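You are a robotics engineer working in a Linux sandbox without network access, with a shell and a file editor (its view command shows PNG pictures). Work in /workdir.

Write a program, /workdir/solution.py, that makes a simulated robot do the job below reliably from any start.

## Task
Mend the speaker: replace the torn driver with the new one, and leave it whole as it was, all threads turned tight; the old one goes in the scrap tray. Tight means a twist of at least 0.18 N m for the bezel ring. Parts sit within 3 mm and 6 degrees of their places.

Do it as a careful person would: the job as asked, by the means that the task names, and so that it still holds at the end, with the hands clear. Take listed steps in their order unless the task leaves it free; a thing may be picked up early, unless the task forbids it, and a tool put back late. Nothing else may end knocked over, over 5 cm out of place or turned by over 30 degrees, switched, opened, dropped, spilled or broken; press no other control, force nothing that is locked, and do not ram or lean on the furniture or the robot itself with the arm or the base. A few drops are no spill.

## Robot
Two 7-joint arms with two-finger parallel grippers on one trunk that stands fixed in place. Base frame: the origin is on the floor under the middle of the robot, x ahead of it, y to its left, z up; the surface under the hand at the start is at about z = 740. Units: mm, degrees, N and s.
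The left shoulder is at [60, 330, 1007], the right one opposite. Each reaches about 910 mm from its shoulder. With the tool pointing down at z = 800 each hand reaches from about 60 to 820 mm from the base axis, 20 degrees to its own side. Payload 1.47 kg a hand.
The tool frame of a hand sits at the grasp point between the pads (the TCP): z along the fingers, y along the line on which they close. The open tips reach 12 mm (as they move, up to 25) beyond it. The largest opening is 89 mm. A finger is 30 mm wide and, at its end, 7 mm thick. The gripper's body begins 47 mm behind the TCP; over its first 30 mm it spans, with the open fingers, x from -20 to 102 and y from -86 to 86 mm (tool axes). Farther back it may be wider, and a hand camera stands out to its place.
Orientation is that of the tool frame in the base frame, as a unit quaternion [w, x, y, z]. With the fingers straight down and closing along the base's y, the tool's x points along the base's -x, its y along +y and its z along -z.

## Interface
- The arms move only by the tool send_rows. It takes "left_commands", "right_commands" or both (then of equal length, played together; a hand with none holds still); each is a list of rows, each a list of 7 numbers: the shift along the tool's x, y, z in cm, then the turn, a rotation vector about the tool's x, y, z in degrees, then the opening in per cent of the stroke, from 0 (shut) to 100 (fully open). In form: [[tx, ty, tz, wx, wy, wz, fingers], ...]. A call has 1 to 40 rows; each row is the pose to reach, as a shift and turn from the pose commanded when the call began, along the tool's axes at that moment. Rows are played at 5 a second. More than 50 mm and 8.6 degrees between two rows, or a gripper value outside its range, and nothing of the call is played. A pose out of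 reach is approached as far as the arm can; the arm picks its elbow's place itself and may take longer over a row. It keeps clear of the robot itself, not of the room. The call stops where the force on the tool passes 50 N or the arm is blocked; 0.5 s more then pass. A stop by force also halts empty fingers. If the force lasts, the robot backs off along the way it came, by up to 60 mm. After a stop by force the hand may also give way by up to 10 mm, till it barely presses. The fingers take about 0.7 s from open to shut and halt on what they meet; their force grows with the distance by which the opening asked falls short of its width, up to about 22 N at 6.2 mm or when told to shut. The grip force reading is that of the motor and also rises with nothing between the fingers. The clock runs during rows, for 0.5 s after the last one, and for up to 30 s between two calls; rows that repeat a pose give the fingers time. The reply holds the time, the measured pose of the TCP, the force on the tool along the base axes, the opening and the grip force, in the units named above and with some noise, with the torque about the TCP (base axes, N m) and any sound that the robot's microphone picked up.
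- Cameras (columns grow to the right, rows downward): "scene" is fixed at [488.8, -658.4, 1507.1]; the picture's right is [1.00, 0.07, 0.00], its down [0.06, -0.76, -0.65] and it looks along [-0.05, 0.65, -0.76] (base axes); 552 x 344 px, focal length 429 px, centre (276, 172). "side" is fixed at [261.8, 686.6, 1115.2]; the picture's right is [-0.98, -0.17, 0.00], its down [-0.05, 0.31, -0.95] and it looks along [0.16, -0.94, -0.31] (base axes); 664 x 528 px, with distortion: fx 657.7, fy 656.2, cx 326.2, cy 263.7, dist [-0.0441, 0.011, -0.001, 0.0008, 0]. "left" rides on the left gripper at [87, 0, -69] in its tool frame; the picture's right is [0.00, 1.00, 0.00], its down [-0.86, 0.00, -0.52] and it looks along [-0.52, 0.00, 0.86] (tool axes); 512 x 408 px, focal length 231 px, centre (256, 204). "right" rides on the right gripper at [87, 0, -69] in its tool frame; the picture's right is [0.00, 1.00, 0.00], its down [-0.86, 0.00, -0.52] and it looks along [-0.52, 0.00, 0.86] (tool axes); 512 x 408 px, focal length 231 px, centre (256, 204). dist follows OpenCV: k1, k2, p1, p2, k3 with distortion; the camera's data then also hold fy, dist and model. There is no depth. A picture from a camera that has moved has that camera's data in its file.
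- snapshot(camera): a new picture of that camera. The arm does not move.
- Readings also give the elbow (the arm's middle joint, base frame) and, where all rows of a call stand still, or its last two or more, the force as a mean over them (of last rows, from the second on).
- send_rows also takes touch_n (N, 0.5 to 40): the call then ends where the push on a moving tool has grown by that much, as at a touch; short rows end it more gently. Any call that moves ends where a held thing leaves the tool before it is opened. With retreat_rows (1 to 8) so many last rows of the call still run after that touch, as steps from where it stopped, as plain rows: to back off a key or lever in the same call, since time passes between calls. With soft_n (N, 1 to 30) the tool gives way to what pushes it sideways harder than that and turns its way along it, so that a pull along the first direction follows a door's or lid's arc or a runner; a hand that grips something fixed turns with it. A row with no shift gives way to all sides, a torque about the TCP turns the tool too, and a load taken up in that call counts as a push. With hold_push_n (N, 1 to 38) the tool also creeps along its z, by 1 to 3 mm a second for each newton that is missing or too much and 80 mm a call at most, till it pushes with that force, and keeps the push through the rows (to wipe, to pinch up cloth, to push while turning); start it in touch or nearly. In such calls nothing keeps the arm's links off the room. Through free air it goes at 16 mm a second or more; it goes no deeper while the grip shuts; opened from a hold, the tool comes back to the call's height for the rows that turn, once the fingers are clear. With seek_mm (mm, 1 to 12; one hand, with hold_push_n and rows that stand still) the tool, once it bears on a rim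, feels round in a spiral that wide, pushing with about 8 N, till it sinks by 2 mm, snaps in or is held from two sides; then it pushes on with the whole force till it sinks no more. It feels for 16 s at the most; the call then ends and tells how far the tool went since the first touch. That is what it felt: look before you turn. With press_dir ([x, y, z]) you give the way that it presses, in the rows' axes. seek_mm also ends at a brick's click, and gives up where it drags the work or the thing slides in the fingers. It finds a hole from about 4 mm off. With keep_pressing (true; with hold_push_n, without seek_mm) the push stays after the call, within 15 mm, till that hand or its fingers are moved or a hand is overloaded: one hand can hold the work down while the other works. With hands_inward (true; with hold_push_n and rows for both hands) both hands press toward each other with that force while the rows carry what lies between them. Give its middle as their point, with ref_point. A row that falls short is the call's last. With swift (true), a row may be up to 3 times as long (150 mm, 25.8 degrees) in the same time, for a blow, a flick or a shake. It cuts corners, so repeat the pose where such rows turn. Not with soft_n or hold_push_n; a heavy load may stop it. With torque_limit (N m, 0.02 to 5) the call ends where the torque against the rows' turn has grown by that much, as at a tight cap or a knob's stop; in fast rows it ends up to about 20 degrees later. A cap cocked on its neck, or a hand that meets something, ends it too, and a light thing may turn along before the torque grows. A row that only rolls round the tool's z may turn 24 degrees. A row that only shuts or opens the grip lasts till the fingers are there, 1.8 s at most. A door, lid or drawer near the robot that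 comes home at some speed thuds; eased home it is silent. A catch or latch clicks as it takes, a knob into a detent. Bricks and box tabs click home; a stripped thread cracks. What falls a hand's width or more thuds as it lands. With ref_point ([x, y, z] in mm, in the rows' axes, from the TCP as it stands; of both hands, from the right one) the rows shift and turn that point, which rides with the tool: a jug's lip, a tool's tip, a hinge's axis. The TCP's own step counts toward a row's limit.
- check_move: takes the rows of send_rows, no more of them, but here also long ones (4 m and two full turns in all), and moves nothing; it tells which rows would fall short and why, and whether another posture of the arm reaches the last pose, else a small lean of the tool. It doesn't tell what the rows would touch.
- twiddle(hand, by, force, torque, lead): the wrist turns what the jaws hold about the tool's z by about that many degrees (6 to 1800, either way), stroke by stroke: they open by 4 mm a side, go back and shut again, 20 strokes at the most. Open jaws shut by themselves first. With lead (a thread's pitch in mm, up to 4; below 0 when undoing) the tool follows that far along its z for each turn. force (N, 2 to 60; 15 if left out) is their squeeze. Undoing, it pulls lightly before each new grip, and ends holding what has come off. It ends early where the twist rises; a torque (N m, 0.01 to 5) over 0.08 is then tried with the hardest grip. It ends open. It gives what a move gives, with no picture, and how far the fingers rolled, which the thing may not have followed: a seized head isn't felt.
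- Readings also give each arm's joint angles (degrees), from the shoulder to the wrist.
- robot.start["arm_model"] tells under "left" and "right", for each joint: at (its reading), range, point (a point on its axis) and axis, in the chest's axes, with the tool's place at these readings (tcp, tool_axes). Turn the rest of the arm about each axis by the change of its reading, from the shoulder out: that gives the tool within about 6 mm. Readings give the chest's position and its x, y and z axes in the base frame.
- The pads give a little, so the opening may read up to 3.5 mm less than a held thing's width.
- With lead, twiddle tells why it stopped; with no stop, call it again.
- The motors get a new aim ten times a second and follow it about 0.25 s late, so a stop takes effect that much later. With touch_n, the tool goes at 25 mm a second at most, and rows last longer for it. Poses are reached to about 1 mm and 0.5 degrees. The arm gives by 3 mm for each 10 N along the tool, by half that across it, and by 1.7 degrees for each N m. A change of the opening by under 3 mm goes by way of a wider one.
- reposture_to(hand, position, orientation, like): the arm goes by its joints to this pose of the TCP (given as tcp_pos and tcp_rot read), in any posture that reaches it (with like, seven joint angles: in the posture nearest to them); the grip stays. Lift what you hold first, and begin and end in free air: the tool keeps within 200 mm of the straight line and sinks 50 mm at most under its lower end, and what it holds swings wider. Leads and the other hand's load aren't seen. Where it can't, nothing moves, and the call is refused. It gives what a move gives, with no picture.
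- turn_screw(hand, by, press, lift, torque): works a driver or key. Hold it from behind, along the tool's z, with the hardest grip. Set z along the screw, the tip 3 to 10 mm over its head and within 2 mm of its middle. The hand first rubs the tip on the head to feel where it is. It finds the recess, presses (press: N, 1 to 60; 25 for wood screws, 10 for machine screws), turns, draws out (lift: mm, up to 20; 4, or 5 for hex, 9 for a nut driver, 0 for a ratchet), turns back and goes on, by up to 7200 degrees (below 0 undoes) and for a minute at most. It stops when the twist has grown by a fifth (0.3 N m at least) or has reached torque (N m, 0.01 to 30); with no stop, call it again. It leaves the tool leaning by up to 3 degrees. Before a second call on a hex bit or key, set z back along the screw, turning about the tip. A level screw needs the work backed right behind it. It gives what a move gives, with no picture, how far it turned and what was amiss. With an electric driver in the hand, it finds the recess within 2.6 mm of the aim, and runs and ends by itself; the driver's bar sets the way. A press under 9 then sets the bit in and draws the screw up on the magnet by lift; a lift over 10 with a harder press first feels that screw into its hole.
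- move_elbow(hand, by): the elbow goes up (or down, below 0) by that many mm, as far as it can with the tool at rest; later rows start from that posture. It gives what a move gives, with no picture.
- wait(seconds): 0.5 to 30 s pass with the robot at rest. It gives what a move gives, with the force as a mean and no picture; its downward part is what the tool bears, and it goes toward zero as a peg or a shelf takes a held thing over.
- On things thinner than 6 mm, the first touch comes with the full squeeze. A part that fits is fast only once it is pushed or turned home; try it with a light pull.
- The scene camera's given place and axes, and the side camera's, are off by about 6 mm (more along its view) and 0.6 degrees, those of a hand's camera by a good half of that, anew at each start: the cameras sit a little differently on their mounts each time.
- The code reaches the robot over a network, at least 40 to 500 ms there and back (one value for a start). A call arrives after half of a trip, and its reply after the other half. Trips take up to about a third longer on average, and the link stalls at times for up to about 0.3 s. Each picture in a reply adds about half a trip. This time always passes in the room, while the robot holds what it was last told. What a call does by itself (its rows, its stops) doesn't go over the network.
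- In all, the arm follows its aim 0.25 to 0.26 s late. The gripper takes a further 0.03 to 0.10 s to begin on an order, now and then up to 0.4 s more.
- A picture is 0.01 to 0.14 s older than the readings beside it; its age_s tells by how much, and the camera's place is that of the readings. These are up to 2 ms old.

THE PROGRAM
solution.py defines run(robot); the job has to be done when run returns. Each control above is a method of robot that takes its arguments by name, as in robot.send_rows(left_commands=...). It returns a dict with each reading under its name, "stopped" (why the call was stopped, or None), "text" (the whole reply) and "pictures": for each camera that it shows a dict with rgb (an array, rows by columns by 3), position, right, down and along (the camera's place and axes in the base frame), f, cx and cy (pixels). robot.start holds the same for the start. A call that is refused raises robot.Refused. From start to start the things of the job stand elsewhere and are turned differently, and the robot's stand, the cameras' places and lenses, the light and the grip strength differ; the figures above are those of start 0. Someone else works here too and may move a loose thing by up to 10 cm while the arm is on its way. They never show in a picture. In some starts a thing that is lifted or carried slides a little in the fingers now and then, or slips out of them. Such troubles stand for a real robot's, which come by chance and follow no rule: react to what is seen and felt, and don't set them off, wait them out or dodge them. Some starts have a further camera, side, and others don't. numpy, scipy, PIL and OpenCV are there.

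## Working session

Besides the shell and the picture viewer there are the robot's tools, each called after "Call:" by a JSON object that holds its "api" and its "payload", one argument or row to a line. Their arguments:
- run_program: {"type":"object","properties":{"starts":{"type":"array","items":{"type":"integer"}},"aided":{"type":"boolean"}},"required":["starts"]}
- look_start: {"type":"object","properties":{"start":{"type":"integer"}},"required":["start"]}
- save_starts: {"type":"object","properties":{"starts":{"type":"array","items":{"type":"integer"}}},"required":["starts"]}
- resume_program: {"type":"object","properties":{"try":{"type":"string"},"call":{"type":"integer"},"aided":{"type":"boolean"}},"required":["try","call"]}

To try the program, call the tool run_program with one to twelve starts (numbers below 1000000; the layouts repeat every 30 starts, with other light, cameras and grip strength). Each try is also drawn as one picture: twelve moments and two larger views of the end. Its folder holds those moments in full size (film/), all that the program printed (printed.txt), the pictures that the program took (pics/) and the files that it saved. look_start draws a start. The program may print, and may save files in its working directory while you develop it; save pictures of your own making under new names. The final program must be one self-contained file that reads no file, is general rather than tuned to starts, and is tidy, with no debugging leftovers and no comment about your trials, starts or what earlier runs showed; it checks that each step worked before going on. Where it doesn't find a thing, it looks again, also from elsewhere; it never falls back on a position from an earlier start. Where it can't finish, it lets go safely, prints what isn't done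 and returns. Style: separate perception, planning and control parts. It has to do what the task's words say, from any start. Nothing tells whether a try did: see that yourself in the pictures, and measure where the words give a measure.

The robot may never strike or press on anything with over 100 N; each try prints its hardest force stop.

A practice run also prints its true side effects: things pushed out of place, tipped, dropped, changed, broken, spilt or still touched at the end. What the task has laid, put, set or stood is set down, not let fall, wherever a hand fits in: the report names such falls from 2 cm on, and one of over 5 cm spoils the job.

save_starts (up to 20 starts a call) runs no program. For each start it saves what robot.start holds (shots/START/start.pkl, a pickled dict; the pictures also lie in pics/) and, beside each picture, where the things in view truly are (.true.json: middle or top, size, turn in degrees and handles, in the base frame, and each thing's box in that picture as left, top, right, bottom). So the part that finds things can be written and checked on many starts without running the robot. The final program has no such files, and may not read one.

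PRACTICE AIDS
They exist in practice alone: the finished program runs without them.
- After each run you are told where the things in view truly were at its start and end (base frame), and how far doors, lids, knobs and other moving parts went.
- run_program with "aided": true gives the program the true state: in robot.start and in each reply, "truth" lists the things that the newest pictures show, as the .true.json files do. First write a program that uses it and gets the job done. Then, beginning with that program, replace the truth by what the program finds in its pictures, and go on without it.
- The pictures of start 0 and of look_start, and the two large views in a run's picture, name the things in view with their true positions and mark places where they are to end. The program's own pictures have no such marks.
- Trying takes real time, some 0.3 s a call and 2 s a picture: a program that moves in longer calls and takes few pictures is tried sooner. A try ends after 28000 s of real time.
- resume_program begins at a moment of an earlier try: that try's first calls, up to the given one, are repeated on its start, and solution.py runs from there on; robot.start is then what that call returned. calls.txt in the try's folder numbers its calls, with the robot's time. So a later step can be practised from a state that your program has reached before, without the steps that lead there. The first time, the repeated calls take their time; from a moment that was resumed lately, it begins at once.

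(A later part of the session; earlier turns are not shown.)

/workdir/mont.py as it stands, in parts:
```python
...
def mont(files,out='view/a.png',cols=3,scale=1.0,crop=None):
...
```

```bash
cd /workdir && cat src/40_control.py
```

```text
# =============================================================================
# Control
# =============================================================================

FAST, CARRYING, CAREFUL, GENTLE = 40.0, 20.0, 5.0, 1.5      # mm a row
ROW_TURN, MAX_ROWS = 8.0, 40
USUAL_JOINTS = [70.0, -30.0, -40.0, 120.0, -15.0, 85.0, -130.0]


class Hand:
    """One arm with its gripper and its camera."""

    def __init__(self, robot, side):
        self.robot, self.side, self.reading = robot, side, robot.start
        self.outward = 1 if side == "left" else -1
        self.shoulder = np.array([60.0, 330.0 * self.outward, 1007.0])
        self.aim = self.pose            # the pose last commanded, as well as it is known
        self.opening = 100.0
        self.mount = np.zeros(6)
        self.warmth = table_warmth(robot.start["pictures"][side]["rgb"])
        self.held, self.grasp = None, None      # the part in the hand, and its pose in the tool frame

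    @property
    def pose(self):
        w, x, y, z = self.reading[f"{self.side}_tcp_rot"]
        return Frame(np.array(self.reading[f"{self.side}_tcp_pos"], float),
                     Rotation.from_quat([x, y, z, w]).as_matrix())

    @property
    def width(self):
        return self.reading[f"{self.side}_gripper_width"]

    @property
    def yaw(self):
        """The tool's yaw, with the full turns that the wrist's last joint tells."""
        yaw = yaw_of(self.pose.axes)
        by_joint = self.outward * (self.reading[f"{self.side}_joint angles"][6] + 140)
        return yaw + 360 * round((by_joint - yaw) / 360)

    @property
    def part_pose(self):
        return self.pose @ self.grasp

    def yaw_for(self, tool):
        """A pose's yaw within the wrist's range."""
        return self.outward * ((self.outward * yaw_of(tool.axes) + 60) % 360 - 60)

    def easy_axes(self, more_yaw=0.0, pitch=0.0):
        return tool_axes(self.outward * (EASY_YAW + more_yaw), pitch)

    def boxes(self):
        """Boxes round the gripper and what it holds."""
        if self.held is None:
            return gripper_boxes(max(self.width, self.opening / 100 * STROKE))
        outline = self.held.outline(self.grasp)
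        return np.vstack([gripper_boxes(self.width), [[outline.min(0), outline.max(0)]]])

    def grips(self, part):
        return abs(self.width - 2 * part.radius) < 4.0

    def view(self, picture):
        return View(picture, self.pose, self.width, self.mount, self.warmth)

    def look(self):
        return self.view(self.robot.snapshot(camera=self.side)["pictures"][self.side])

    def call(self, control, **arguments):
        """Use a control that moves this hand; returns why it stopped early, if it did."""
        try:
            self.reading = getattr(self.robot, control)(**arguments)
        except self.robot.Refused as refusal:
            raise Setback(f"{control} was refused: {refusal}") from refusal
        return self.reading["stopped"] or ""

    def wait(self, seconds):
        self.call("wait", seconds=seconds)
        self.aim = self.pose

    def commands(self, poses):
        steps = [self.aim.inverse() @ pose for pose in poses]
        rows = [[*(step.origin / 10).tolist(), *rotvec_of(step.axes).tolist(), float(self.opening)] for step in steps]
        return {f"{self.side}_commands": rows}

    def reaches(self, poses):
        poses = poses[:-1][::len(poses) // (MAX_ROWS - 1) + 1] + poses[-1:]
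        return f"{self.side} hand would fall short" not in self.robot.check_move(**self.commands(poses))

    def move(self, *goals, step=FAST, touch=None):
        """Go through the poses in straight lines. Returns whether a touch ended the move."""
        poses = [self.aim]
        for goal in goals:
            start, change = poses[-1], poses[-1].change_to(goal)
            count = int(max(np.linalg.norm(change[:3]) / step, np.linalg.norm(change[3:]) / ROW_TURN)) + 1
            poses += [start.nudged(change * k / count) for k in range(1, count + 1)]
        poses = poses[1:] + poses[-1:]
        while poses:
            turned = [np.linalg.norm(self.aim.change_to(pose)[3:]) > 165 for pose in poses[:MAX_ROWS]]
            count = turned.index(True) if any(turned) else len(turned)
            stop = self.call("send_rows", **self.commands(poses[:count]), **({"touch_n": touch} if touch else {}))
            self.aim, poses = (self.pose, []) if stop else (poses[count - 1], poses[count:])
            if self.held and (not self.grips(self.held) or "left the tool" in stop):
                raise Setback(f"the {self.held.name} slipped out of the fingers")
            if stop and not (touch and "as much as was asked" in stop):
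                raise Setback(f"the {self.side} arm stopped: {stop}")
        if not stop:
            self.check_arrival()
        return bool(stop)

    def check_arrival(self):
        """Compare the aim with the readings. Only part of a small miss is taken into the
        aim, since the joints stick and slip by about as much from move to move."""
        miss = self.aim.change_to(self.pose)
        if np.linalg.norm(miss[:3]) > 8 or np.linalg.norm(miss[3:]) > 4:
            self.aim = self.pose
            raise Setback(f"the {self.side} arm fell short")
        self.aim = self.aim.nudged(0.6 * miss)

    def move_exactly(self, goal, step=CAREFUL):
        for _ in range(3):
            self.move(goal, step=step)
            if apart(self.pose.origin, goal.origin) < 0.45:
                break

    def set_width(self, width):
        self.opening = min(100.0, 100 * width / STROKE)
        self.move(self.aim)

    def reposture(self, tool):
        """Go to a pose high over the table in the arm's usual posture."""
        x, y, z, w = Rotation.from_matrix(tool.axes).as_quat().tolist()
        self.call("reposture_to", hand=self.side, position=tool.origin.tolist(), orientation=[w, x, y, z],
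                  like=USUAL_JOINTS)
        self.aim = self.pose

    def twiddle(self, **arguments):
        stop = self.call("twiddle", hand=self.side, **arguments)
        self.aim, self.opening = self.pose, min(100.0, 100 * self.width / STROKE)
        return stop


def backed_off(tool, distance):
    return tool.shifted(-distance * tool.axis)


LOOK_DISTANCE = 38.0        # behind a grip, where the camera has the part in clear sight
EMPTY_HEIGHT, CARRY_HEIGHT = 110.0, 36.0    # of the lowest point of a hand on its way, over the table


class Handler:
    """Finds, picks up, carries and sets down parts, with one hand at a time."""

    def __init__(self, robot, scene):
        self.scene = scene
        self.hands = [Hand(robot, "left"), Hand(robot, "right")]
        self.hand = None            # the one at work; the other is parked
        self.missing = {}           # for each part whose place isn't known, where to look first

    # ----- getting about

    def parking_pose(self, hand):
        return Frame(np.array([390.0, 430.0 * hand.outward, self.scene.table + 340]), hand.easy_axes())

    def park(self):
        if self.hand is not None:
            self.travel(self.parking_pose(self.hand))
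            self.hand = None

    def use(self, hand):
        if hand is not self.hand:
            self.park()
            self.hand = hand

    def hands_for(self, *points):
        """Both hands, the one first that has the shorter reach to the points."""
        return sorted(self.hands, key=lambda hand: max(apart(hand.shoulder, point) for point in points)
                      - (110 if hand is self.hand else 0))

    def path_to(self, goal):
        hand = self.hand
        floor = self.scene.table + (CARRY_HEIGHT if hand.held else EMPTY_HEIGHT)
        return route(hand.pose, goal, (hand.yaw, hand.yaw_for(goal)), hand.boxes(), self.scene.obstacles(), floor)

    def go_over(self, goal):
        """Rise, and go across to over the goal."""
        path, hand = self.path_to(goal), self.hand
        if path[0].origin[2] > hand.pose.origin[2] + 2:
            hand.move(path[0], step=10.0 if hand.held else FAST)
        hand.move(*path[1:], step=CARRYING if hand.held else FAST)

    def travel(self, goal):
        self.go_over(goal)
        if self.hand.pose.origin[2] > goal.origin[2] + 2:
            self.hand.move(goal, step=CARRYING)

    def first_in_reach(self, tools):
        return next((tool for tool in tools[:8] if self.hand.reaches(self.path_to(tool) + [tool])), None)

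    def look_from(self, tool):
        """A view from this pose, or from as close over it as is safe; None if out of reach."""
        self.hand.opening = 100.0
        tool = raised_clear(tool, self.hand.boxes(), self.scene.obstacles(), self.scene.table + 65, margin=20)
        if self.first_in_reach([tool]) is None:
            return None
        self.travel(tool)
        return self.hand.look()

    # ----- finding

    def lose(self, part, near):
        self.scene.parts.pop(part, None)
        self.missing[part] = near

    def locate(self, part):
        if part not in self.scene.parts:
            self.scene.parts[part] = self.search(part, self.missing[part])
        return self.scene.parts[part]

    def search(self, part, near):
        """Look for a part on the speaker if it was lost there, then from high up."""
        scene = self.scene
        if apart(near, scene.holder.origin) < 45 and (found := self.inspect(part, scene.seat(part).origin)):
            return found
        tried = []
        for lookout in lookouts(scene, near):
            self.use(self.hands_for(lookout)[0])
            view = self.look_from(Frame(at(lookout, scene.table + 200), tool_axes(5 * self.hand.outward)))
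            if view is None:
                continue
            for sighting in spot_part(part, view, places_to_try(scene, part, lookout, 260), part.rests)[:2]:
                point = part.middle(sighting.pose)
                if sum(apart(point, other) < 25 for other in tried) < 2:
                    tried.append(point)
                    if found := self.inspect(part, point):
                        return found
        if found := self.inspect(part, scene.seat(part).origin):
            return found
        raise Trouble(f"the {part.name} is nowhere to be seen")

    def inspect(self, part, point):
        """Look at a point closely from three sides. Returns the part's pose, if it is there."""
        self.use(self.hands_for(point)[0])
        tools = [Frame(point + 60 * UP, self.hand.easy_axes(*angles)) for angles in ((0, 0), (0, 25), (80, 0))]
        views = [view for view in map(self.look_from, tools) if view is not None]
        sighting = make_out(part, views, *poses_to_try(self.scene, part, point)) if views else None
        return sighting and settled(self.scene, part, sighting.pose)

    def see(self, part, pose):
        """Check with one picture that a part is at about this pose, and note its exact one."""
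        ground = None if self.scene.on_speaker(pose.origin) else self.scene.ground(pose.origin)[1]
        sighting = confirm(part, [self.hand.look()], pose, ground)
        if sighting is None:
            self.lose(part, pose.origin)
            raise Setback(f"the {part.name} is not where it was")
        self.scene.parts[part] = sighting.pose
        return sighting.pose

    def check_grasp(self):
        """See how the held part sits between the pads now."""
        hand = self.hand
        sighting = find_in_hand(hand.held, hand.look(), hand.part_pose)
        if sighting is not None:
            hand.grasp = hand.pose.inverse() @ sighting.pose
        return sighting is not None

    # ----- picking up

    def reach_for(self, part, *then):
        """Bring a hand's open fingers round a part; `then` are the places it goes to next."""
        pose = self.locate(part)
        for hand in self.hands_for(pose.origin, *then):
            self.use(hand)
            hand.opening = 100 * open_width(part) / STROKE
            grip = self.first_in_reach(plan_grips(self.scene, part, pose, hand.outward))
            if grip is not None:
                break
        else:
            raise Trouble(f"the {part.name} is out of reach")
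        self.travel(backed_off(grip, LOOK_DISTANCE))
        pose = self.see(part, pose)
        grip, _ = grip_pose(part, pose, grip.axes, self.scene.ground(part.middle(pose))[0][2])
        hand.move(backed_off(grip, LOOK_DISTANCE - 5), step=CARRYING)
        if hand.move(grip, step=CAREFUL, touch=6.0):
            self.lose(part, pose.origin)
            raise Setback(f"the fingers met something beside the {part.name}")
        return pose

    def take(self, part):
        """Shut the fingers on a part, and check by width and by sight that they have it."""
        hand, pose = self.hand, self.scene.parts[part]
        hand.set_width(0)
        self.lose(part, pose.origin)
        if not hand.grips(part):
            raise Setback(f"the fingers missed the {part.name}")
        hand.held, hand.grasp = part, hand.pose.inverse() @ pose
        hand.grasp.origin[1] = 0.0
        if not self.check_grasp():
            hand.held = None
            raise Setback(f"the {part.name} does not sit in the fingers as it should")

    # ----- setting down

    def lower(self, tool):
        """Feel the way down to where the held part should come to rest at this tool pose.
        Returns how much higher it was stopped, or None if it met nothing."""
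        hand = self.hand
        touched = hand.pose.origin[2] > tool.origin[2] + 8 and hand.move(tool.raised(5), step=CAREFUL, touch=3.0)
        touched = touched or hand.move(tool.raised(-4), step=GENTLE, touch=2.5)
        return hand.pose.origin[2] - tool.origin[2] if touched else None

    def let_go(self, pose):
        """Open the fingers from a part that rests at about this pose, back off and look at it."""
        hand, part = self.hand, self.hand.held
        hand.held, self.scene.parts[part] = None, pose
        hand.set_width(open_width(part))
        hand.move(backed_off(hand.aim, LOOK_DISTANCE), step=10.0)
        return self.see(part, pose)

    def set_down(self, spot, check_place=lambda view: None):
        """Rest the held part on level ground. Returns False if the place won't do."""
        hand, part = self.hand, self.hand.held
        tool = self.first_in_reach(plan_set_down(self.scene, part, hand.grasp, spot, hand.outward))
        if tool is None:
            return False
        self.go_over(tool)
        check_place(hand)
        grasp_known = self.check_grasp()
        pose = hand.part_pose
        pose = part.resting(spot[:2], spot[2], pose.tilt, heading_of(pose.axis))
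        height = self.lower(tool_for(hand.grasp, pose.origin, tool.axes))
        if height is None or (height > 4 and self.check_grasp() and grasp_known
                              and hand.part_pose.origin[2] > pose.origin[2] + 4):
            return False
        self.let_go(settled(self.scene, part, pose, within=15))
        return True

    def set_aside(self):
        """Stand the held part on a free place near the speaker."""
        hand = self.hand
        near = self.scene.holder.origin + [-60.0, 100.0 * hand.outward, 0.0]
        room = 85 if abs(swivel_of(hand.grasp)) < 15 else 130
        refused = []
        for spot in free_spots(self.scene, hand.held, near, room):
            if all(apart(spot, other) > 60 for other in refused):
                if self.set_down(spot):
                    return
                refused.append(spot)
        raise Trouble(f"there is no free place for the {hand.held.name}")

    def recover(self):
        """After a setback, get back to an empty, open hand clear of the work."""
        hand = self.hand
        if hand is None:
            return
        hand.wait(2.0)
        if hand.held and not hand.grips(hand.held):
            self.lose(hand.held, hand.pose.origin)
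            hand.held = None
        if hand.held:
            self.check_grasp()
            self.set_aside()
        elif hand.pose.origin[2] < self.scene.table + 200:
            hand.set_width(max(hand.width + 14, 62))
            hand.move(backed_off(hand.aim, 30), step=CAREFUL, touch=10.0)
```

```bash
cd /workdir && cat src/50_job.py src/dev_rec.py src/dev_hooks.py; cat dev.py data.py mont.py e1.py
```

```text
TIGHTENING_TORQUE = 0.3     # well over the 0.18 that counts as tight
SEAT_TOLERANCE = {NEW_DRIVER: 1.3, GRILLE: 1.0}     # off the speaker's axis, for the ring to pass over
MAX_ACTIONS = 36


class Job:
    """Mends the speaker. It always takes the first goal that isn't met yet, so
    that whatever goes wrong on the way is put right before the work goes on."""

    GOALS = {TORN_DRIVER: "put the torn driver in the scrap tray", NEW_DRIVER: "fit the new driver",
             GRILLE: "put the grille back", RING: "screw the bezel ring on tight"}

    def __init__(self, robot):
        self.robot, self.scene = robot, Scene()
        self.handler = Handler(robot, self.scene)
        self.tight = False

    # ----- getting ready

    def get_ready(self):
        """Find everything and calibrate both hand cameras before anything is touched."""
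        handler, scene = self.handler, self.scene
        views = [hand.view(self.robot.start["pictures"][hand.side]) for hand in handler.hands]
        for hand in sorted(handler.hands, key=lambda hand: -abs(hand.pose.origin[1])):
            hand.move(Frame(at(hand.pose.origin, scene.table + 360), hand.pose.axes))
            hand.reposture(handler.parking_pose(hand))
        self.note_speaker(self.look_for_speaker(views))
        tops = [self.calibrate(hand) for hand in handler.hands]
        self.note_speaker(np.mean(tops, 0))
        scene.holder = find_holder(scene.survey, scene.holder.origin)
        scene.leaflet = find_leaflet(scene.survey, scene.holder.origin)
        scene.tray = find_tray(scene.survey, scene.table) or self.look_for_tray(scene.holder.origin)
        handler.lose(NEW_DRIVER, scene.holder.origin + [-60.0, 0.0, 0.0])
        places = places_to_try(scene, NEW_DRIVER, scene.holder.origin, 420)
        sightings = [sighting for view in scene.survey for sighting in spot_part(NEW_DRIVER, view, places, [0.0])]
        best = max(sightings, key=lambda sighting: sighting.score, default=None)
        if best and best.sure:
            scene.parts[NEW_DRIVER] = best.pose
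        elif best:
            handler.lose(NEW_DRIVER, best.pose.origin)
        handler.locate(NEW_DRIVER)

    def look_for_speaker(self, views):
        """The top of the speaker, from the given views or else from further ones."""
        handler = self.handler
        found = find_speaker(views, self.scene.table)
        for hand, (x, y) in itertools.product(handler.hands, ((420, 250), (420, 30), (300, 130))):
            if found:
                break
            hand.move(Frame(np.array([x, y * hand.outward, self.scene.table + 320]), hand.easy_axes()))
            views = views[-1:] + [hand.look()]
            hand.move(handler.parking_pose(hand))
            found = find_speaker(views, self.scene.table)
        if not found:
            raise Trouble("the speaker is nowhere to be seen")
        return at(found.pose.origin, self.scene.table + SPEAKER_TOP)

    def note_speaker(self, top):
        scene = self.scene
        scene.table = top[2] - SPEAKER_TOP
        scene.holder = Frame(at(top, scene.table), np.eye(3))
        scene.parts.update({part: scene.seat(part) for part in (TORN_DRIVER, GRILLE, RING)})

    def calibrate(self, hand):
        """Measure the hand camera's seat on the speaker's ring, and survey the table
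        on that hand's side. Returns the middle of the ring's top."""
        handler, scene = self.handler, self.scene
        handler.use(hand)
        top = scene.seat(RING).origin
        for _ in range(3):
            views = []
            for height, more_yaw, pitch in ((90, 0, 0), (40, 0, 35), (40, 0, -12), (35, 60, 10), (35, 150, 0)):
                handler.travel(Frame(top + height * UP, hand.easy_axes(more_yaw, pitch)))
                views.append(hand.look())
            hand.mount, top, support = calibrate(views, top)
            if support > 0.4:
                break
        else:
            raise Trouble(f"the {hand.side} camera cannot make out the bezel ring")
        for side_step in (20, 190):
            tool = Frame(top + [-30.0, side_step * hand.outward, 150.0], tool_axes(5 * hand.outward))
            handler.travel(tool)
            scene.survey.append(hand.look())
        return top

    def look_for_tray(self, near):
        handler, scene = self.handler, self.scene
        for lookout in lookouts(scene, near):
            handler.use(handler.hands_for(lookout)[0])
            view = handler.look_from(Frame(at(lookout, scene.table + 230), handler.hand.easy_axes()))
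            if view and (tray := find_tray([view], scene.table)):
                return tray
        raise Trouble("the scrap tray is nowhere to be seen")

    # ----- goals

    def is_met(self, part):
        pose = self.scene.parts.get(part)
        if pose is None:
            return False
        if part is RING:
            return self.tight
        if part is TORN_DRIVER:
            return self.scene.in_tray(part.middle(pose), margin=-12)
        seat = self.scene.seat(part).origin
        return pose.tilt < 3 and abs(pose.origin[2] - seat[2]) < 1.5 and apart(pose.origin, seat) < SEAT_TOLERANCE[part]

    def unmet(self):
        return [part for part in self.GOALS if not self.is_met(part)]

    def advance(self):
        """Do the next thing toward the first goal that isn't met."""
        handler, scene = self.handler, self.scene
        lost = [part for part in (RING, GRILLE, NEW_DRIVER, TORN_DRIVER) if part not in scene.parts]
        if lost:
            handler.locate(lost[0])
            return
        part = self.unmet()[0]
        stack = [other for other in reversed(self.GOALS) if scene.on_speaker(scene.parts[other].origin)]
        later = list(self.GOALS)[list(self.GOALS).index(part) + 1:]
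        if stack and stack[0] in later and (part is not TORN_DRIVER or part in stack):
            self.pick_up(stack[0])
            handler.set_aside()
        elif part is TORN_DRIVER:
            self.scrap()
        else:
            self.pick_up(part, scene.holder.origin)
            if abs(swivel_of(handler.hand.grasp)) > 10:
                handler.set_aside()
            elif part is RING:
                self.screw_on()
            else:
                self.fit(part)

    # ----- steps

    def pick_up(self, part, *then):
        pose = self.handler.reach_for(part, *then)
        if part is RING and self.scene.on_speaker(pose.origin) and pose.tilt < 5 \
                and pose.origin[2] < self.scene.seat(RING).origin[2] + RING_RISE + 2:
            self.unscrew()
        self.handler.take(part)

    def unscrew(self):
        handler, hand = self.handler, self.handler.hand
        pose = self.scene.parts[RING]
        grasp, effort, self.tight = hand.pose.inverse() @ pose, {}, False
        handler.lose(RING, pose.origin)
        for _ in range(6):
            stop = hand.twiddle(by=-1500, force=25, lead=-THREAD_PITCH, **effort)
            if "come off" in stop:
                self.scene.parts[RING] = hand.pose @ grasp
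                return
            if "twist" in stop:
                effort = {"torque": 1.0}
            elif stop:
                break
        raise Setback("the bezel ring did not come off")

    def scrap(self):
        handler, scene = self.handler, self.scene
        scene.tray = self.look_for_tray(scene.tray.origin)
        self.pick_up(TORN_DRIVER, scene.tray.origin)

        def check_tray(hand):
            if not tray_is_at(hand.look(), scene.tray):
                raise Setback("the scrap tray is not where it was")

        leaning = 15 < abs(swivel_of(handler.hand.grasp)) < 165
        if leaning or not handler.set_down(scene.tray.origin + TRAY_FLOOR * UP, check_tray):
            handler.set_aside()

    def tool_to_seat(self, origin):
        """The tool's pose that holds the part upright with its top at `origin`."""
        hand = self.handler.hand
        swivel = swivel_of(hand.grasp)
        return tool_for(hand.grasp, origin, hand.easy_axes(0, swivel if abs(swivel) > 1.5 else 0.0))

    def bring_over_speaker(self, seat):
        self.handler.go_over(self.tool_to_seat(seat))
        if not self.handler.check_grasp() or abs(swivel_of(self.handler.hand.grasp)) > 10:
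            raise Setback(f"the {self.handler.hand.held.name} has turned in the fingers")

    def fit(self, part):
        """Lay the held driver or grille on the speaker, and centre it before letting go."""
        handler, hand, seat = self.handler, self.handler.hand, self.scene.seat(part)
        self.bring_over_speaker(seat.origin)
        hand.move(self.tool_to_seat(at(seat.origin, hand.part_pose.origin[2])), step=CAREFUL)
        for attempt in range(5):
            handler.lower(self.tool_to_seat(seat.origin))
            view = hand.look()
            free = find_in_hand(part, view, hand.part_pose)
            if free is not None:
                hand.grasp = hand.pose.inverse() @ free.pose
            if abs(hand.part_pose.origin[2] - seat.origin[2]) < 2.0:
                rested = confirm(part, [view], at_height(hand.part_pose, seat.origin[2]), span=3)
                if rested is not None:
                    hand.grasp = hand.pose.inverse() @ rested.pose
                if apart(hand.part_pose.origin, seat.origin) < 0.45 + 0.1 * attempt:
                    handler.let_go(Frame.along(at(hand.part_pose.origin, seat.origin[2]), UP))
                    return
            hand.move(hand.aim.raised(2.5), step=CAREFUL)
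            hand.move_exactly(self.tool_to_seat(at(seat.origin, hand.part_pose.origin[2])))
        raise Setback(f"the {part.name} would not settle in its seat")

    def screw_on(self):
        """Lower the held ring over the grille to the start of its thread, and tighten it."""
        handler, hand = self.handler, self.handler.hand
        start = self.scene.seat(RING).raised(RING_RISE)
        self.bring_over_speaker(start.origin)
        for offset in [np.zeros(3)] * 2 + [0.9 * heading_vector(heading) for heading in range(0, 360, 72)]:
            hand.move_exactly(self.tool_to_seat(at(start.origin + offset, hand.part_pose.origin[2])))
            hand.move(self.tool_to_seat(start.origin + offset).raised(-3), step=GENTLE, touch=3.0)
            handler.check_grasp()
            if hand.part_pose.origin[2] < start.origin[2] + 2.0:
                break
            hand.move(hand.aim.raised(3), step=CAREFUL)
        else:
            handler.lose(GRILLE, start.origin)
            raise Setback("the bezel ring would not pass over the grille")
        self.tighten(start)

    def tighten(self, start):
        handler, hand, seat = self.handler, self.handler.hand, self.scene.seat(RING)
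        hand.held = None
        handler.lose(RING, start.origin)
        hand.set_width(open_width(RING))
        hand.move_exactly(grip_pose(RING, start, hand.easy_axes(), self.scene.table)[0])
        for _ in range(4):
            stop = hand.twiddle(by=1500, force=20, lead=THREAD_PITCH, torque=TIGHTENING_TORQUE)
            if stop:
                break
        hand.set_width(STROKE)
        pose = handler.inspect(RING, seat.origin)
        if pose is not None:
            self.scene.parts[RING] = pose
            self.tight = "rose to the torque" in stop and pose.tilt < 3 and np.linalg.norm(pose.origin - seat.origin) < 1.8

    # ----- the whole job

    def work(self):
        self.get_ready()
        upset = False
        for _ in range(MAX_ACTIONS):
            try:
                if upset:
                    self.handler.recover()
                upset = False
                if not self.unmet():
                    return
                self.advance()
            except Setback as setback:
                print(f"Setback: {setback}.")
                upset = True
        raise Trouble("too much has gone wrong")

    def leave(self):
        """Set down whatever is held, and take the hands clear."""
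        for action in (self.handler.recover if self.handler.hand and self.handler.hand.held else None, self.handler.park):
            try:
                if action:
                    action()
            except (Setback, Trouble) as problem:
                print(f"While leaving: {problem}.")


def run(robot):
    job = Job(robot)
    try:
        job.work()
    except (Setback, Trouble) as problem:
        print(f"Stopped: {problem}.")
    job.leave()
    left_over = [Job.GOALS[part] for part in job.unmet()]
    print("Not done: " + "; ".join(left_over) + "." if left_over else "The speaker is mended.")

# ---- development recorder (not part of the final program) ----
import pickle as _pickle, cv2 as _cv2
class Recorder:
    def __init__(s, robot):
        s.robot, s.start, s.Refused = robot, robot.start, robot.Refused
        s.shots, s.last, s.tag, s.truth, s.n = [], robot.start, 'start', {}, 0
        s._truth(robot.start)
    def _truth(s, r):
        t = r.get('truth')
        s.seen = {}
        if t:
            s.seen = {x['name']: x for x in (t if isinstance(t, list) else t['things'])}
            s.truth.update(s.seen)
    def __getattr__(s, name):
        f = getattr(s.robot, name)
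        def call(**kw):
            s.n += 1
            r = f(**kw)
            if name == 'snapshot':
                s._truth(r)
                for cam, p in r['pictures'].items():
                    q = dict(p); q['rgb'] = _cv2.imencode('.png', p['rgb'])[1].tobytes()
                    s.shots.append(dict(n=s.n, tag=s.tag, cam=cam, pic=q, truth=dict(s.seen),
                        state={k: v for k, v in s.last.items() if k not in ('pictures', 'text', 'truth', 'arm_model')}))
            elif 'time_s' in r:
                s.last = r
                if r['stopped'] and 'changed by as much' not in r['stopped']: s.log('   STOP', name, r['stopped'][:120], r['left_tcp_pos'] if 'left_commands' in kw or kw.get('hand')=='left' else r['right_tcp_pos'])
                for k in r:
                    if 'sound' in k or 'heard' in k: s.log('   SOUND', k, r[k])
            elif name == 'check_move' and 'every row' not in r['text']: s.log('   CHECK', r['text'][:160].replace('\n',' '))
            return r
        return call
    def save(s): _pickle.dump(s.shots, open('shots.pkl', 'wb'))

# ---- development hooks (not part of the final program) ----
import traceback as _tb, time as _time
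np.set_printoptions(precision=1, suppress=True, linewidth=200)
_LOG = open('log.txt', 'w')
_NAMES = {'bezel ring': 'bezel ring', 'grille': 'round grille', 'new driver': 'driver', 'torn driver': 'torn driver'}
_REC = None
def log(*a): print('[%d %.0fs]' % (_REC.n, _REC.last['time_s']), *a, file=_LOG, flush=True)
def _fmt(x):
    if isinstance(x, Frame): return 'F(%s t%.1f h%.0f)' % (x.origin, x.tilt, heading_of(x.axis))
    if isinstance(x, Sighting): return 'S(%s e%.2f s%.2f)' % (_fmt(x.pose), x.edges, x.shades)
    if isinstance(x, Part): return x.name
    if isinstance(x, Hand): return x.side
    if isinstance(x, (list, tuple)): return '[' + ' '.join(_fmt(y) for y in x[:3]) + ']'
    if isinstance(x, View): return 'V'
    if isinstance(x, float): return '%.2f' % x
    return str(x)[:90] if not callable(x) else 'fn'
def _true(part):
    t = _REC.seen.get(_NAMES.get(part.name))
    return 'TRUE %s t%s' % (t['centre'], t['tilt']) if t else ''
def _wrap_fn(name):
    f = globals()[name]
    def g(*a, **k):
        t = _time.process_time(); r = f(*a, **k); extra = ''
        if a and isinstance(a[0], Part):
            s = r[0] if isinstance(r, list) and r else r
            extra = a[0].name + (' mid %s ' % a[0].middle(s.pose) if isinstance(s, Sighting) else ' ') + _true(a[0])
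        log('   ', name, _fmt(r), extra, '%.1fs' % (_time.process_time() - t)); return r
    globals()[name] = g
def _wrap(cls, name, after=None):
    f = getattr(cls, name)
    def g(self, *a, **k):
        old = _REC.tag; _REC.tag = name + ' ' + ' '.join(x.name for x in a if isinstance(x, Part))
        if not after: log(name, *map(_fmt, a))
        try: r = f(self, *a, **k)
        except Exception as e:
            if not getattr(e, 'logged', 0): log('  !!', name, repr(e)[:200]); e.logged = 1
            raise
        finally: _REC.tag = old
        if after: log('   ', name, *map(_fmt, a), '->', _fmt(r), after(self))
        return r
    setattr(cls, name, g)
for _n in ('find_speaker', 'calibrate', 'find_tray', 'find_leaflet', 'find_holder', 'spot_part', 'make_out', 'confirm', 'find_in_hand', 'tray_is_at'): _wrap_fn(_n)
for _n in ('reach_for', 'take', 'set_down', 'let_go', 'search', 'inspect', 'recover', 'turn_over'):
    if hasattr(Handler, _n): _wrap(Handler, _n)
for _n in ('calibrate', 'unscrew', 'scrap', 'fit', 'screw_on', 'tighten', 'look_for_tray'): _wrap(Job, _n)
_wrap(Handler, 'lower', lambda s: 'tcp %s F %s' % (s.hand.pose.origin, s.hand.reading[s.hand.side + '_contact_force']))
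_wrap(Handler, 'check_grasp', lambda s: 'grasp %s sw %.1f w %s' % (s.hand.grasp.origin, swivel_of(s.hand.grasp), s.hand.width))
_wrap(Hand, 'twiddle', lambda s: 'tcp %s rolled %s' % (s.pose.origin, s.reading.get('fingers rolled')))
_look = Hand.look
def _look2(self):
    v = _look(self); _REC.shots[-1].update(mount=np.array(self.mount), w=self.warmth, held=self.held and self.held.name); return v
Hand.look = _look2
_final_run = run
def run(robot):
    global _REC
    _REC = Recorder(robot); _REC.log = log
    try: (globals().get('dev_run') or _final_run)(_REC)
    except Exception: print(_tb.format_exc()[-900:]); log(_tb.format_exc())
    finally: _REC.save()
import glob
for _f in sorted(glob.glob('/workdir/src/[0-3]*.py')): exec(compile(open(_f).read(),_f,'exec'))
from data import shots
from mont import mont
from truth import truth,start
import pickle
PARTS={'bezel ring':RING,'round grille':GRILLE,'driver':NEW_DRIVER,'torn driver':TORN_DRIVER}
def mkview(s,mount,w): return View(s['pic'],Frame(s['p'],s['R']),s['state'][s['cam']+'_gripper_width'],mount,w)
def draw(view,rgb,items,scale=2,half=70,gain=1.3):
    c=view.project(items[0][1].origin); x0,y0=c-half
    M=np.float32([[scale,0,-x0*scale],[0,scale,-y0*scale]])
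    im=cv2.warpAffine(np.clip(rgb*gain,0,255).astype(np.uint8),M,(int(2*half*scale),)*2,flags=cv2.INTER_CUBIC)
    for part,pose in items:
        m=mark_edges(part,view,pose,1.5)
        for p,w in zip(view.project(pose.to_world(m.points)),m.weights*(np.abs(m.misses(pose))<.9)):
            cv2.circle(im,tuple(np.int32(np.round((p-[x0,y0])*scale))),1,(0,255,0) if w>.5 else (255,0,0),-1)
    return im
import pickle,cv2,numpy as np,glob
from scipy.spatial.transform import Rotation as Rot
np.set_printoptions(precision=2,suppress=True,linewidth=160)
def shots(run):
    S=pickle.load(open(f'/workdir/runs/{run}/shots.pkl','rb'))
    for s in S:
        s['pic']['rgb']=cv2.imdecode(np.frombuffer(s['pic']['rgb'],np.uint8),1)
        h=s['cam']
        if h in('left','right'):
            w,x,y,z=s['state'][h+'_tcp_rot']; s['R']=Rot.from_quat([x,y,z,w]).as_matrix(); s['p']=np.array(s['state'][h+'_tcp_pos'])
    return S
import sys,pickle,numpy as np
from PIL import Image
def load(f):
    if f.endswith('.pkl'):
        r=pickle.load(open(f,'rb')); return Image.fromarray(list(r['pictures'].values())[0]['rgb'])
    return Image.open(f).convert('RGB')
def mont(files,out='view/a.png',cols=3,scale=1.0,crop=None):
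    ims=[load(f) if isinstance(f,str) else (Image.fromarray(f) if isinstance(f,np.ndarray) else f) for f in files]
    if crop: ims=[i.crop(crop) for i in ims]
    ims=[i.resize((int(i.width*scale),int(i.height*scale)),Image.LANCZOS) for i in ims]
    w=max(i.width for i in ims);h=max(i.height for i in ims)
    M=Image.new('RGB',(w*min(cols,len(ims)),h*((len(ims)+cols-1)//cols)))
    for k,i in enumerate(ims): M.paste(i,((k%cols)*w,(k//cols)*h))
    M.save(out if out.startswith('/') else '/workdir/'+out)
def dev_run(robot):
    h=Hand(robot,'right'); L=Hand(robot,'left'); L.move(Frame(np.array([390,430,1080.]),L.easy_axes()))
    c=np.array(robot.truth['bezel ring']['centre'],float)
    h.move(Frame(at(c,900),h.easy_axes(100)))
    np.set_printoptions(precision=2)
    h.move_exactly(Frame(at(c,833.3),h.easy_axes(100)),step=8)
    snd=lambda:[v for k,v in h.reading.items() if 'sound' in k or 'heard' in k]
    def ring(): robot.snapshot(camera='right'); t=robot.seen['bezel ring']; return t['yaw'],t['centre'][2]
    def roll(a):
        rows=[[0,0,0,0,0,a*min(k,4)/4,0] for k in range(1,7)]
        st=h.call('send_rows',right_commands=rows); h.aim=h.pose
        print('%.1f:%.2f:%d'%(h.yaw,h.reading['right_moment'][2],ring()[0]),*snd(),end='  ')
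    h.set_width(0); print('undo',ring())
    for a in [-2]*7: roll(a)
    for t in (0.3,0.3,0.45,0.6,0.9,1.3):
        print('\nT',t,h.twiddle(by=200,force=20,lead=2,torque=t)[:40],h.reading['fingers rolled'],snd(),ring())
        if t<0.4:
            h.set_width(0)
            for a in [-2]*6: roll(a)
```

```bash
cd /workdir && python3 -c "
from mont import mont
mont(['start0/pics/000_scene.png','start0/pics/000_side.png','start0/pics/000_left.png','start0/pics/000_right.png'],cols=2)
"; cut -c1-190 runs/009_start1/log.txt | head -120
```

```text
[4 8s]     find_speaker S(F([458.4 -62.  841.2] t0.3 h-173) e0.95 s0.85)  0.5s
[4 8s] calibrate left
[16 34s]     calibrate [[ 2.3 -0.1  4.7  0.3  0.1 -0.2] [459.8 -59.9 836. ] 0.92]  0.9s
[21 47s] calibrate right
[33 76s]     calibrate [[ 0.6 -0.3  7.1 -0.   0.6 -0.3] [460.  -59.4 836.6] 0.84]  1.0s
[39 91s]     find_holder F([459.9 -59.6 741.3] t0.0 h0)  0.2s
[39 91s]     find_leaflet F([ 547.1 -148.3  741.3] t0.0 h0)  5.0s
[39 91s]     find_tray F([349.   71.6 741.3] t0.0 h0)  0.2s
[39 91s]     spot_part [S(F([ 391.5 -255.6  769.8] t0.4 h101) e0.95 s0.90)] new driver mid [ 391.5 -255.7  755.8] TRUE [391.0, -256.0, 754.0] t0 2.1s
[39 91s]     spot_part [] new driver TRUE [391.0, -256.0, 754.0] t0 1.9s
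[39 91s]     spot_part [S(F([ 392.4 -253.   769.3] t0.2 h156) e0.92 s0.84)] new driver mid [ 392.4 -253.   755.3] TRUE [391.0, -256.0, 754.0] t0 1.7s
[39 91s]     spot_part [S(F([ 391.9 -254.8  769.3] t0.2 h165) e1.00 s0.81)] new driver mid [ 392.  -254.8  755.3] TRUE [391.0, -256.0, 754.0] t0 2.0s
[39 91s] reach_for bezel ring
[42 109s]     confirm S(F([460.2 -59.4 836.1] t0.3 h-97) e0.71 s0.61) bezel ring mid [460.2 -59.3 821.1] TRUE [460.0, -60.0, 820.0] t0 0.1s
[44 114s] unscrew
[45 188s]     twiddle ->  tcp [460.2 -59.5 840.8] rolled -970.0
[46 206s]    STOP twiddle it has come off its thread and is still held [460.3, -61.0, 847.4]
[46 206s]     twiddle -> it has come off its thread and is still held tcp [460.3 -61.  847.4] rolled -180.0
[46 206s] take bezel ring
[48 207s]     find_in_hand S(F([461.7 -60.5 847.3] t1.4 h-108) e0.77 s0.87) bezel ring mid [461.8 -60.2 832.3] TRUE [461.0, -61.0, 832.0] t1 0.0s
[48 207s]     check_grasp -> True grasp [-1.2 -0.8  0.2] sw 0.4 w 56.8
[48 207s] set_down [ 339.9 -159.6  741.3]
[52 215s]     find_in_hand S(F([ 340.2 -157.1  808.9] t0.6 h175) e0.90 s0.99) bezel ring mid [ 340.4 -157.1  793.9] TRUE [339.0, -157.0, 794.0] t0 0.0s
[52 215s]     check_grasp -> True grasp [-1.5  0.1  0.1] sw 0.8 w 56.8
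[54 221s]     lower F([ 338.4 -159.2  771.8] t179.6 h160) -> -1.47 tcp [ 339.5 -160.3  770.3] F [-0.6, 0.8, 0.6]
[54 221s] let_go F([ 339.9 -159.6  771.3] t0.0 h0)
[57 225s]     confirm S(F([ 340.  -160.1  771. ] t0.2 h-148) e0.81 s1.00) bezel ring mid [ 340.  -160.1  756. ] TRUE [339.0, -160.0, 755.0] t0 0.1s
[57 225s] reach_for grille
[61 231s]     confirm S(F([460.  -59.7 833.4] t0.3 h-174) e0.82 s0.82) grille mid [460.  -59.7 829.4] TRUE [460.0, -60.0, 828.0] t0 0.1s
[63 236s] take grille
[65 238s]     find_in_hand S(F([459.6 -61.5 833. ] t0.2 h-64) e0.92 s0.77) grille mid [459.6 -61.5 829. ] TRUE [460.0, -61.0, 828.0] t0 0.0s
[65 238s]     check_grasp -> True grasp [-0.9 -0.  16.8] sw -0.2 w 48.0
[65 238s] set_down [ 479.9 -219.6  741.3]
[69 246s]     find_in_hand S(F([ 480.5 -219.8  785.3] t1.1 h-146) e0.96 s0.72) grille mid [ 480.6 -219.8  781.3] TRUE [480.0, -219.0, 781.0] t0 0.0s
[69 246s]     check_grasp -> True grasp [-1.8 -0.2 17.7] sw 0.5 w 48.0
[71 252s]     lower F([ 478.2 -218.8  767.4] t179.8 h-20) -> -1.50 tcp [ 478.2 -219.3  765.9] F [0.3, -0.1, 0.5]
[71 252s] let_go F([ 479.9 -219.6  749.3] t0.0 h0)
[74 255s]     confirm S(F([ 479.1 -219.3  749.4] t0.3 h-179) e0.96 s0.91) grille mid [ 479.2 -219.3  745.4] TRUE [479.0, -219.0, 744.0] t0 0.1s
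[74 255s] scrap
[74 255s] look_for_tray [349.   71.6 741.3]
[78 263s]     find_tray F([348.4  74.4 741.3] t0.0 h0)  0.0s
[78 263s] reach_for torn driver [348.4  74.4 741.3]
[81 267s]     confirm S(F([459.1 -59.1 825.9] t1.4 h159) e0.78 s0.90) torn driver mid [459.4 -59.2 811.9] TRUE [460.0, -60.0, 810.0] t0 0.1s
[83 273s] take torn driver
[85 275s]     find_in_hand S(F([460.5 -60.9 824.5] t0.4 h-126) e0.59 s0.96) torn driver mid [460.6 -60.9 810.5] TRUE [460.0, -61.0, 810.0] t0 3.4s
[85 275s]     check_grasp -> True grasp [-1.7  0.  18.4] sw 0.1 w 47.9
[85 275s] set_down [348.4  74.4 745.3] fn
[89 286s]     tray_is_at False  0.0s
[89 286s]   !! set_down Setback('the scrap tray is not where it was')
[89 286s] recover
[91 290s]     find_in_hand S(F([349.8  71.9 809.6] t0.7 h-120) e0.77 s0.83) torn driver mid [349.9  72.  795.6] TRUE [349.0, 72.0, 795.0] t1 0.0s
[91 290s]     check_grasp -> True grasp [-1.6  0.  18.3] sw 0.5 w 47.9
[91 290s] set_down [ 459.9 -339.6  741.3]
[94 299s]     find_in_hand S(F([ 459.7 -337.7  806. ] t0.5 h-37) e0.71 s0.91) torn driver mid [ 459.6 -337.6  792. ] TRUE [459.0, -338.0, 791.0] t0 0.0s
[94 299s]     check_grasp -> True grasp [-1.2  0.1 18.5] sw -0.1 w 47.9
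[96 306s]     lower F([ 459.  -339.4  788. ] t179.5 h160) -> -0.86 tcp [ 459.1 -338.7  787.1] F [-0.5, 0.7, 0.2]
[96 306s] let_go F([ 459.9 -339.6  769.3] t0.0 h0)
[99 309s]     confirm S(F([ 460.1 -338.7  769.1] t0.3 h163) e0.84 s0.90) torn driver mid [ 460.2 -338.7  755.1] TRUE [460.0, -339.0, 754.0] t0 0.1s
[99 309s] scrap
[99 309s] look_for_tray [348.4  74.4 741.3]
[104 320s]     find_tray F([347.3  72.4 741.3] t0.0 h0)  0.0s
[104 320s] reach_for torn driver [347.3  72.4 741.3]
[109 332s]     confirm S(F([ 460.1 -338.7  769.1] t0.6 h162) e0.86 s0.90) torn driver mid [ 460.2 -338.8  755.1] TRUE [460.0, -339.0, 754.0] t0 0.1s
[111 337s] take torn driver
[113 339s]     find_in_hand S(F([ 460.  -339.3  768.6] t0.1 h56) e0.77 s0.92) torn driver mid [ 460.  -339.3  754.6] TRUE [460.0, -339.0, 754.0] t0 0.0s
[113 339s]     check_grasp -> True grasp [ 0.7  0.1 16.9] sw -0.3 w 48.2
[113 339s] set_down [347.3  72.4 745.3] fn
[117 351s]     tray_is_at True  0.0s
[118 351s]     find_in_hand S(F([347.7  71.8 806.9] t0.2 h-19) e0.77 s0.84) torn driver mid [347.7  71.8 792.9] TRUE [347.0, 72.0, 793.0] t0 0.0s
[118 351s]     check_grasp -> True grasp [ 0.7 -0.  17.1] sw -0.1 w 48.2
[120 357s]     lower F([347.9  72.2 790.4] t179.7 h-20) -> -0.72 tcp [348.4  73.3 789.7] F [0.1, 0.3, 0.5]
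[120 357s] let_go F([347.3  72.4 773.3] t0.0 h0)
[123 361s]     confirm S(F([348.2  73.3 773.1] t0.4 h160) e0.91 s0.83) torn driver mid [348.3  73.2 759.1] TRUE [348.0, 73.0, 758.0] t0 0.1s
[123 361s] reach_for new driver [459.9 -59.6 741.3]
[128 370s]     confirm S(F([ 391.  -256.   769.5] t0.6 h143) e0.90 s0.94) new driver mid [ 391.1 -256.1  755.5] TRUE [391.0, -256.0, 754.0] t0 0.1s
[130 375s] take new driver
[132 377s]     find_in_hand S(F([ 392.  -254.2  768.8] t0.4 h-165) e0.80 s0.96) new driver mid [ 392.1 -254.2  754.8] TRUE [392.0, -254.0, 754.0] t0 0.0s
[132 377s]     check_grasp -> True grasp [ 1.2  0.2 17.7] sw 0.1 w 47.3
[132 377s] fit new driver
[135 385s]     find_in_hand S(F([460.3 -59.1 860.6] t0.5 h-137) e0.71 s0.86) new driver mid [460.4 -59.1 846.6] TRUE [460.0, -59.0, 846.0] t0 0.0s
[135 385s]     check_grasp -> True grasp [ 1.5 -0.3 17.7] sw 0.0 w 47.3
[138 392s]     lower F([461.4 -59.9 842.9] t180.0 h0) -> -0.25 tcp [461.5 -60.4 842.7] F [-0.1, -0.1, 0.2]
[139 392s]     find_in_hand S(F([460.5 -60.1 824.7] t0.6 h-125) e0.66 s0.85) new driver mid [460.6 -60.  810.7] TRUE [460.0, -60.0, 810.0] t0 3.0s
[139 392s]     confirm S(F([460.3 -60.  824.9] t0.6 h-113) e0.65 s0.85) new driver mid [460.4 -59.9 810.9] TRUE [460.0, -60.0, 810.0] t0 0.1s
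[143 403s]     lower F([461.1 -59.9 843.1] t180.0 h0) -> -0.60 tcp [460.7 -59.8 842.5] F [1.1, 0.5, 0.8]
[144 403s]     find_in_hand S(F([460.  -59.5 824.3] t0.4 h-168) e0.69 s0.84) new driver mid [460.1 -59.5 810.3] TRUE [459.0, -59.0, 810.0] t0 4.5s
[144 403s]     confirm S(F([459.6 -59.4 824.7] t0.3 h-134) e0.68 s0.85) new driver mid [459.7 -59.3 810.7] TRUE [459.0, -59.0, 810.0] t0 0.1s
[144 403s] let_go F([459.6 -59.4 825.3] t0.0 h0)
[147 412s]     confirm S(F([459.4 -58.9 825.4] t0.1 h-153) e0.74 s0.96) new driver mid [459.5 -58.9 811.4] TRUE [459.0, -59.0, 810.0] t0 0.1s
[147 412s] reach_for grille [459.9 -59.6 741.3]
[151 418s]     confirm S(F([ 479.3 -219.1  749.5] t0.5 h-170) e0.97 s0.92) grille mid [ 479.4 -219.1  745.5] TRUE [479.0, -219.0, 744.0] t0 0.1s
[153 424s] take grille
[155 425s]     find_in_hand S(F([ 479.7 -217.8  748.8] t0.9 h-175) e0.87 s0.72) grille mid [ 479.7 -217.8  744.8] TRUE [480.0, -218.0, 744.0] t0 0.0s
[155 425s]     check_grasp -> True grasp [ 0.2 -0.1 17.6] sw 0.6 w 47.8
[155 425s] fit grille
[158 432s]     find_in_hand S(F([459.6 -59.  847.3] t0.8 h159) e0.83 s0.77) grille mid [459.7 -59.  843.3] TRUE [460.0, -59.0, 842.0] t0 0.0s
[158 432s]     check_grasp -> True grasp [ 0.8 -0.4 17.7] sw 0.6 w 47.8
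[161 439s]     lower F([460.8 -59.5 851. ] t180.0 h0) -> -0.46 tcp [460.3 -59.7 850.5] F [0.6, -0.4, 1.0]
[162 439s]     find_in_hand S(F([460.1 -59.6 832.8] t0.4 h-115) e0.87 s0.77) grille mid [460.1 -59.5 828.8] TRUE [460.0, -59.0, 828.0] t0 0.0s
[162 439s]     confirm S(F([459.9 -59.5 833. ] t0.5 h-102) e0.87 s0.77) grille mid [459.9 -59.5 829. ] TRUE [460.0, -59.0, 828.0] t0 0.1s
[162 439s] let_go F([459.9 -59.5 833.3] t0.0 h0)
[165 444s]     confirm S(F([460.  -59.2 833.4] t0.3 h-177) e0.85 s0.83) grille mid [460.  -59.2 829.4] TRUE [460.0, -59.0, 828.0] t0 0.1s
[165 444s] reach_for bezel ring [459.9 -59.6 741.3]
[169 450s]     confirm S(F([ 339.9 -160.   770.6] t0.3 h-129) e0.79 s1.00) bezel ring mid [ 340.  -159.9  755.6] TRUE [339.0, -160.0, 755.0] t0 0.1s
[171 456s] take bezel ring
[173 458s]     find_in_hand S(F([ 340.7 -159.9  769.8] t1.1 h-170) e0.74 s0.98) bezel ring mid [ 341.  -159.8  754.8] TRUE [340.0, -159.0, 755.0] t0 0.0s
[173 458s]     check_grasp -> True grasp [-1.5 -0.1 -3. ] sw 0.9 w 56.6
[173 458s] screw_on
[176 464s]     find_in_hand S(F([457.5 -59.1 879.7] t0.6 h150) e0.92 s0.93) bezel ring mid [457.6 -59.1 864.7] TRUE [457.0, -59.0, 864.0] t0 0.0s
[176 464s]     check_grasp -> True grasp [-0.9 -0.5 -3.5] sw 0.5 w 56.6
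[181 476s]     find_in_hand S(F([459.9 -58.3 844.9] t0.8 h156) e0.79 s0.94) bezel ring mid [460.1 -58.4 829.9] TRUE [459.0, -58.0, 830.0] t0 0.0s
[181 476s]     check_grasp -> True grasp [-0.9  0.  -3.5] sw 0.7 w 56.6
[187 485s]     find_in_hand S(F([460.7 -60.4 841.3] t0.8 h170) e0.80 s0.93) bezel ring mid [461.  -60.4 826.3] TRUE [460.0, -60.0, 826.0] t0 0.0s
[187 485s]     check_grasp -> True grasp [-1.  -0.5 -3.3] sw 0.7 w 56.6
[187 485s] tighten F([459.9 -59.6 842.3] t0.0 h0)
[190 559s]    STOP twiddle the twist at the wrist rose to the torque asked for [460.1, -59.8, 833.8]
[190 559s]     twiddle -> the twist at the wrist rose to the torque asked for tcp [460.1 -59.8 833.8] rolled 1095.0
[191 561s] inspect bezel ring [459.9 -59.6 836.3]
[202 580s]     make_out S(F([460.4 -59.5 836.3] t0.4 h129) e0.77 s0.65) bezel ring mid [460.5 -59.5 821.3] TRUE [460.0, -60.0, 820.0] t0 2.6s
```

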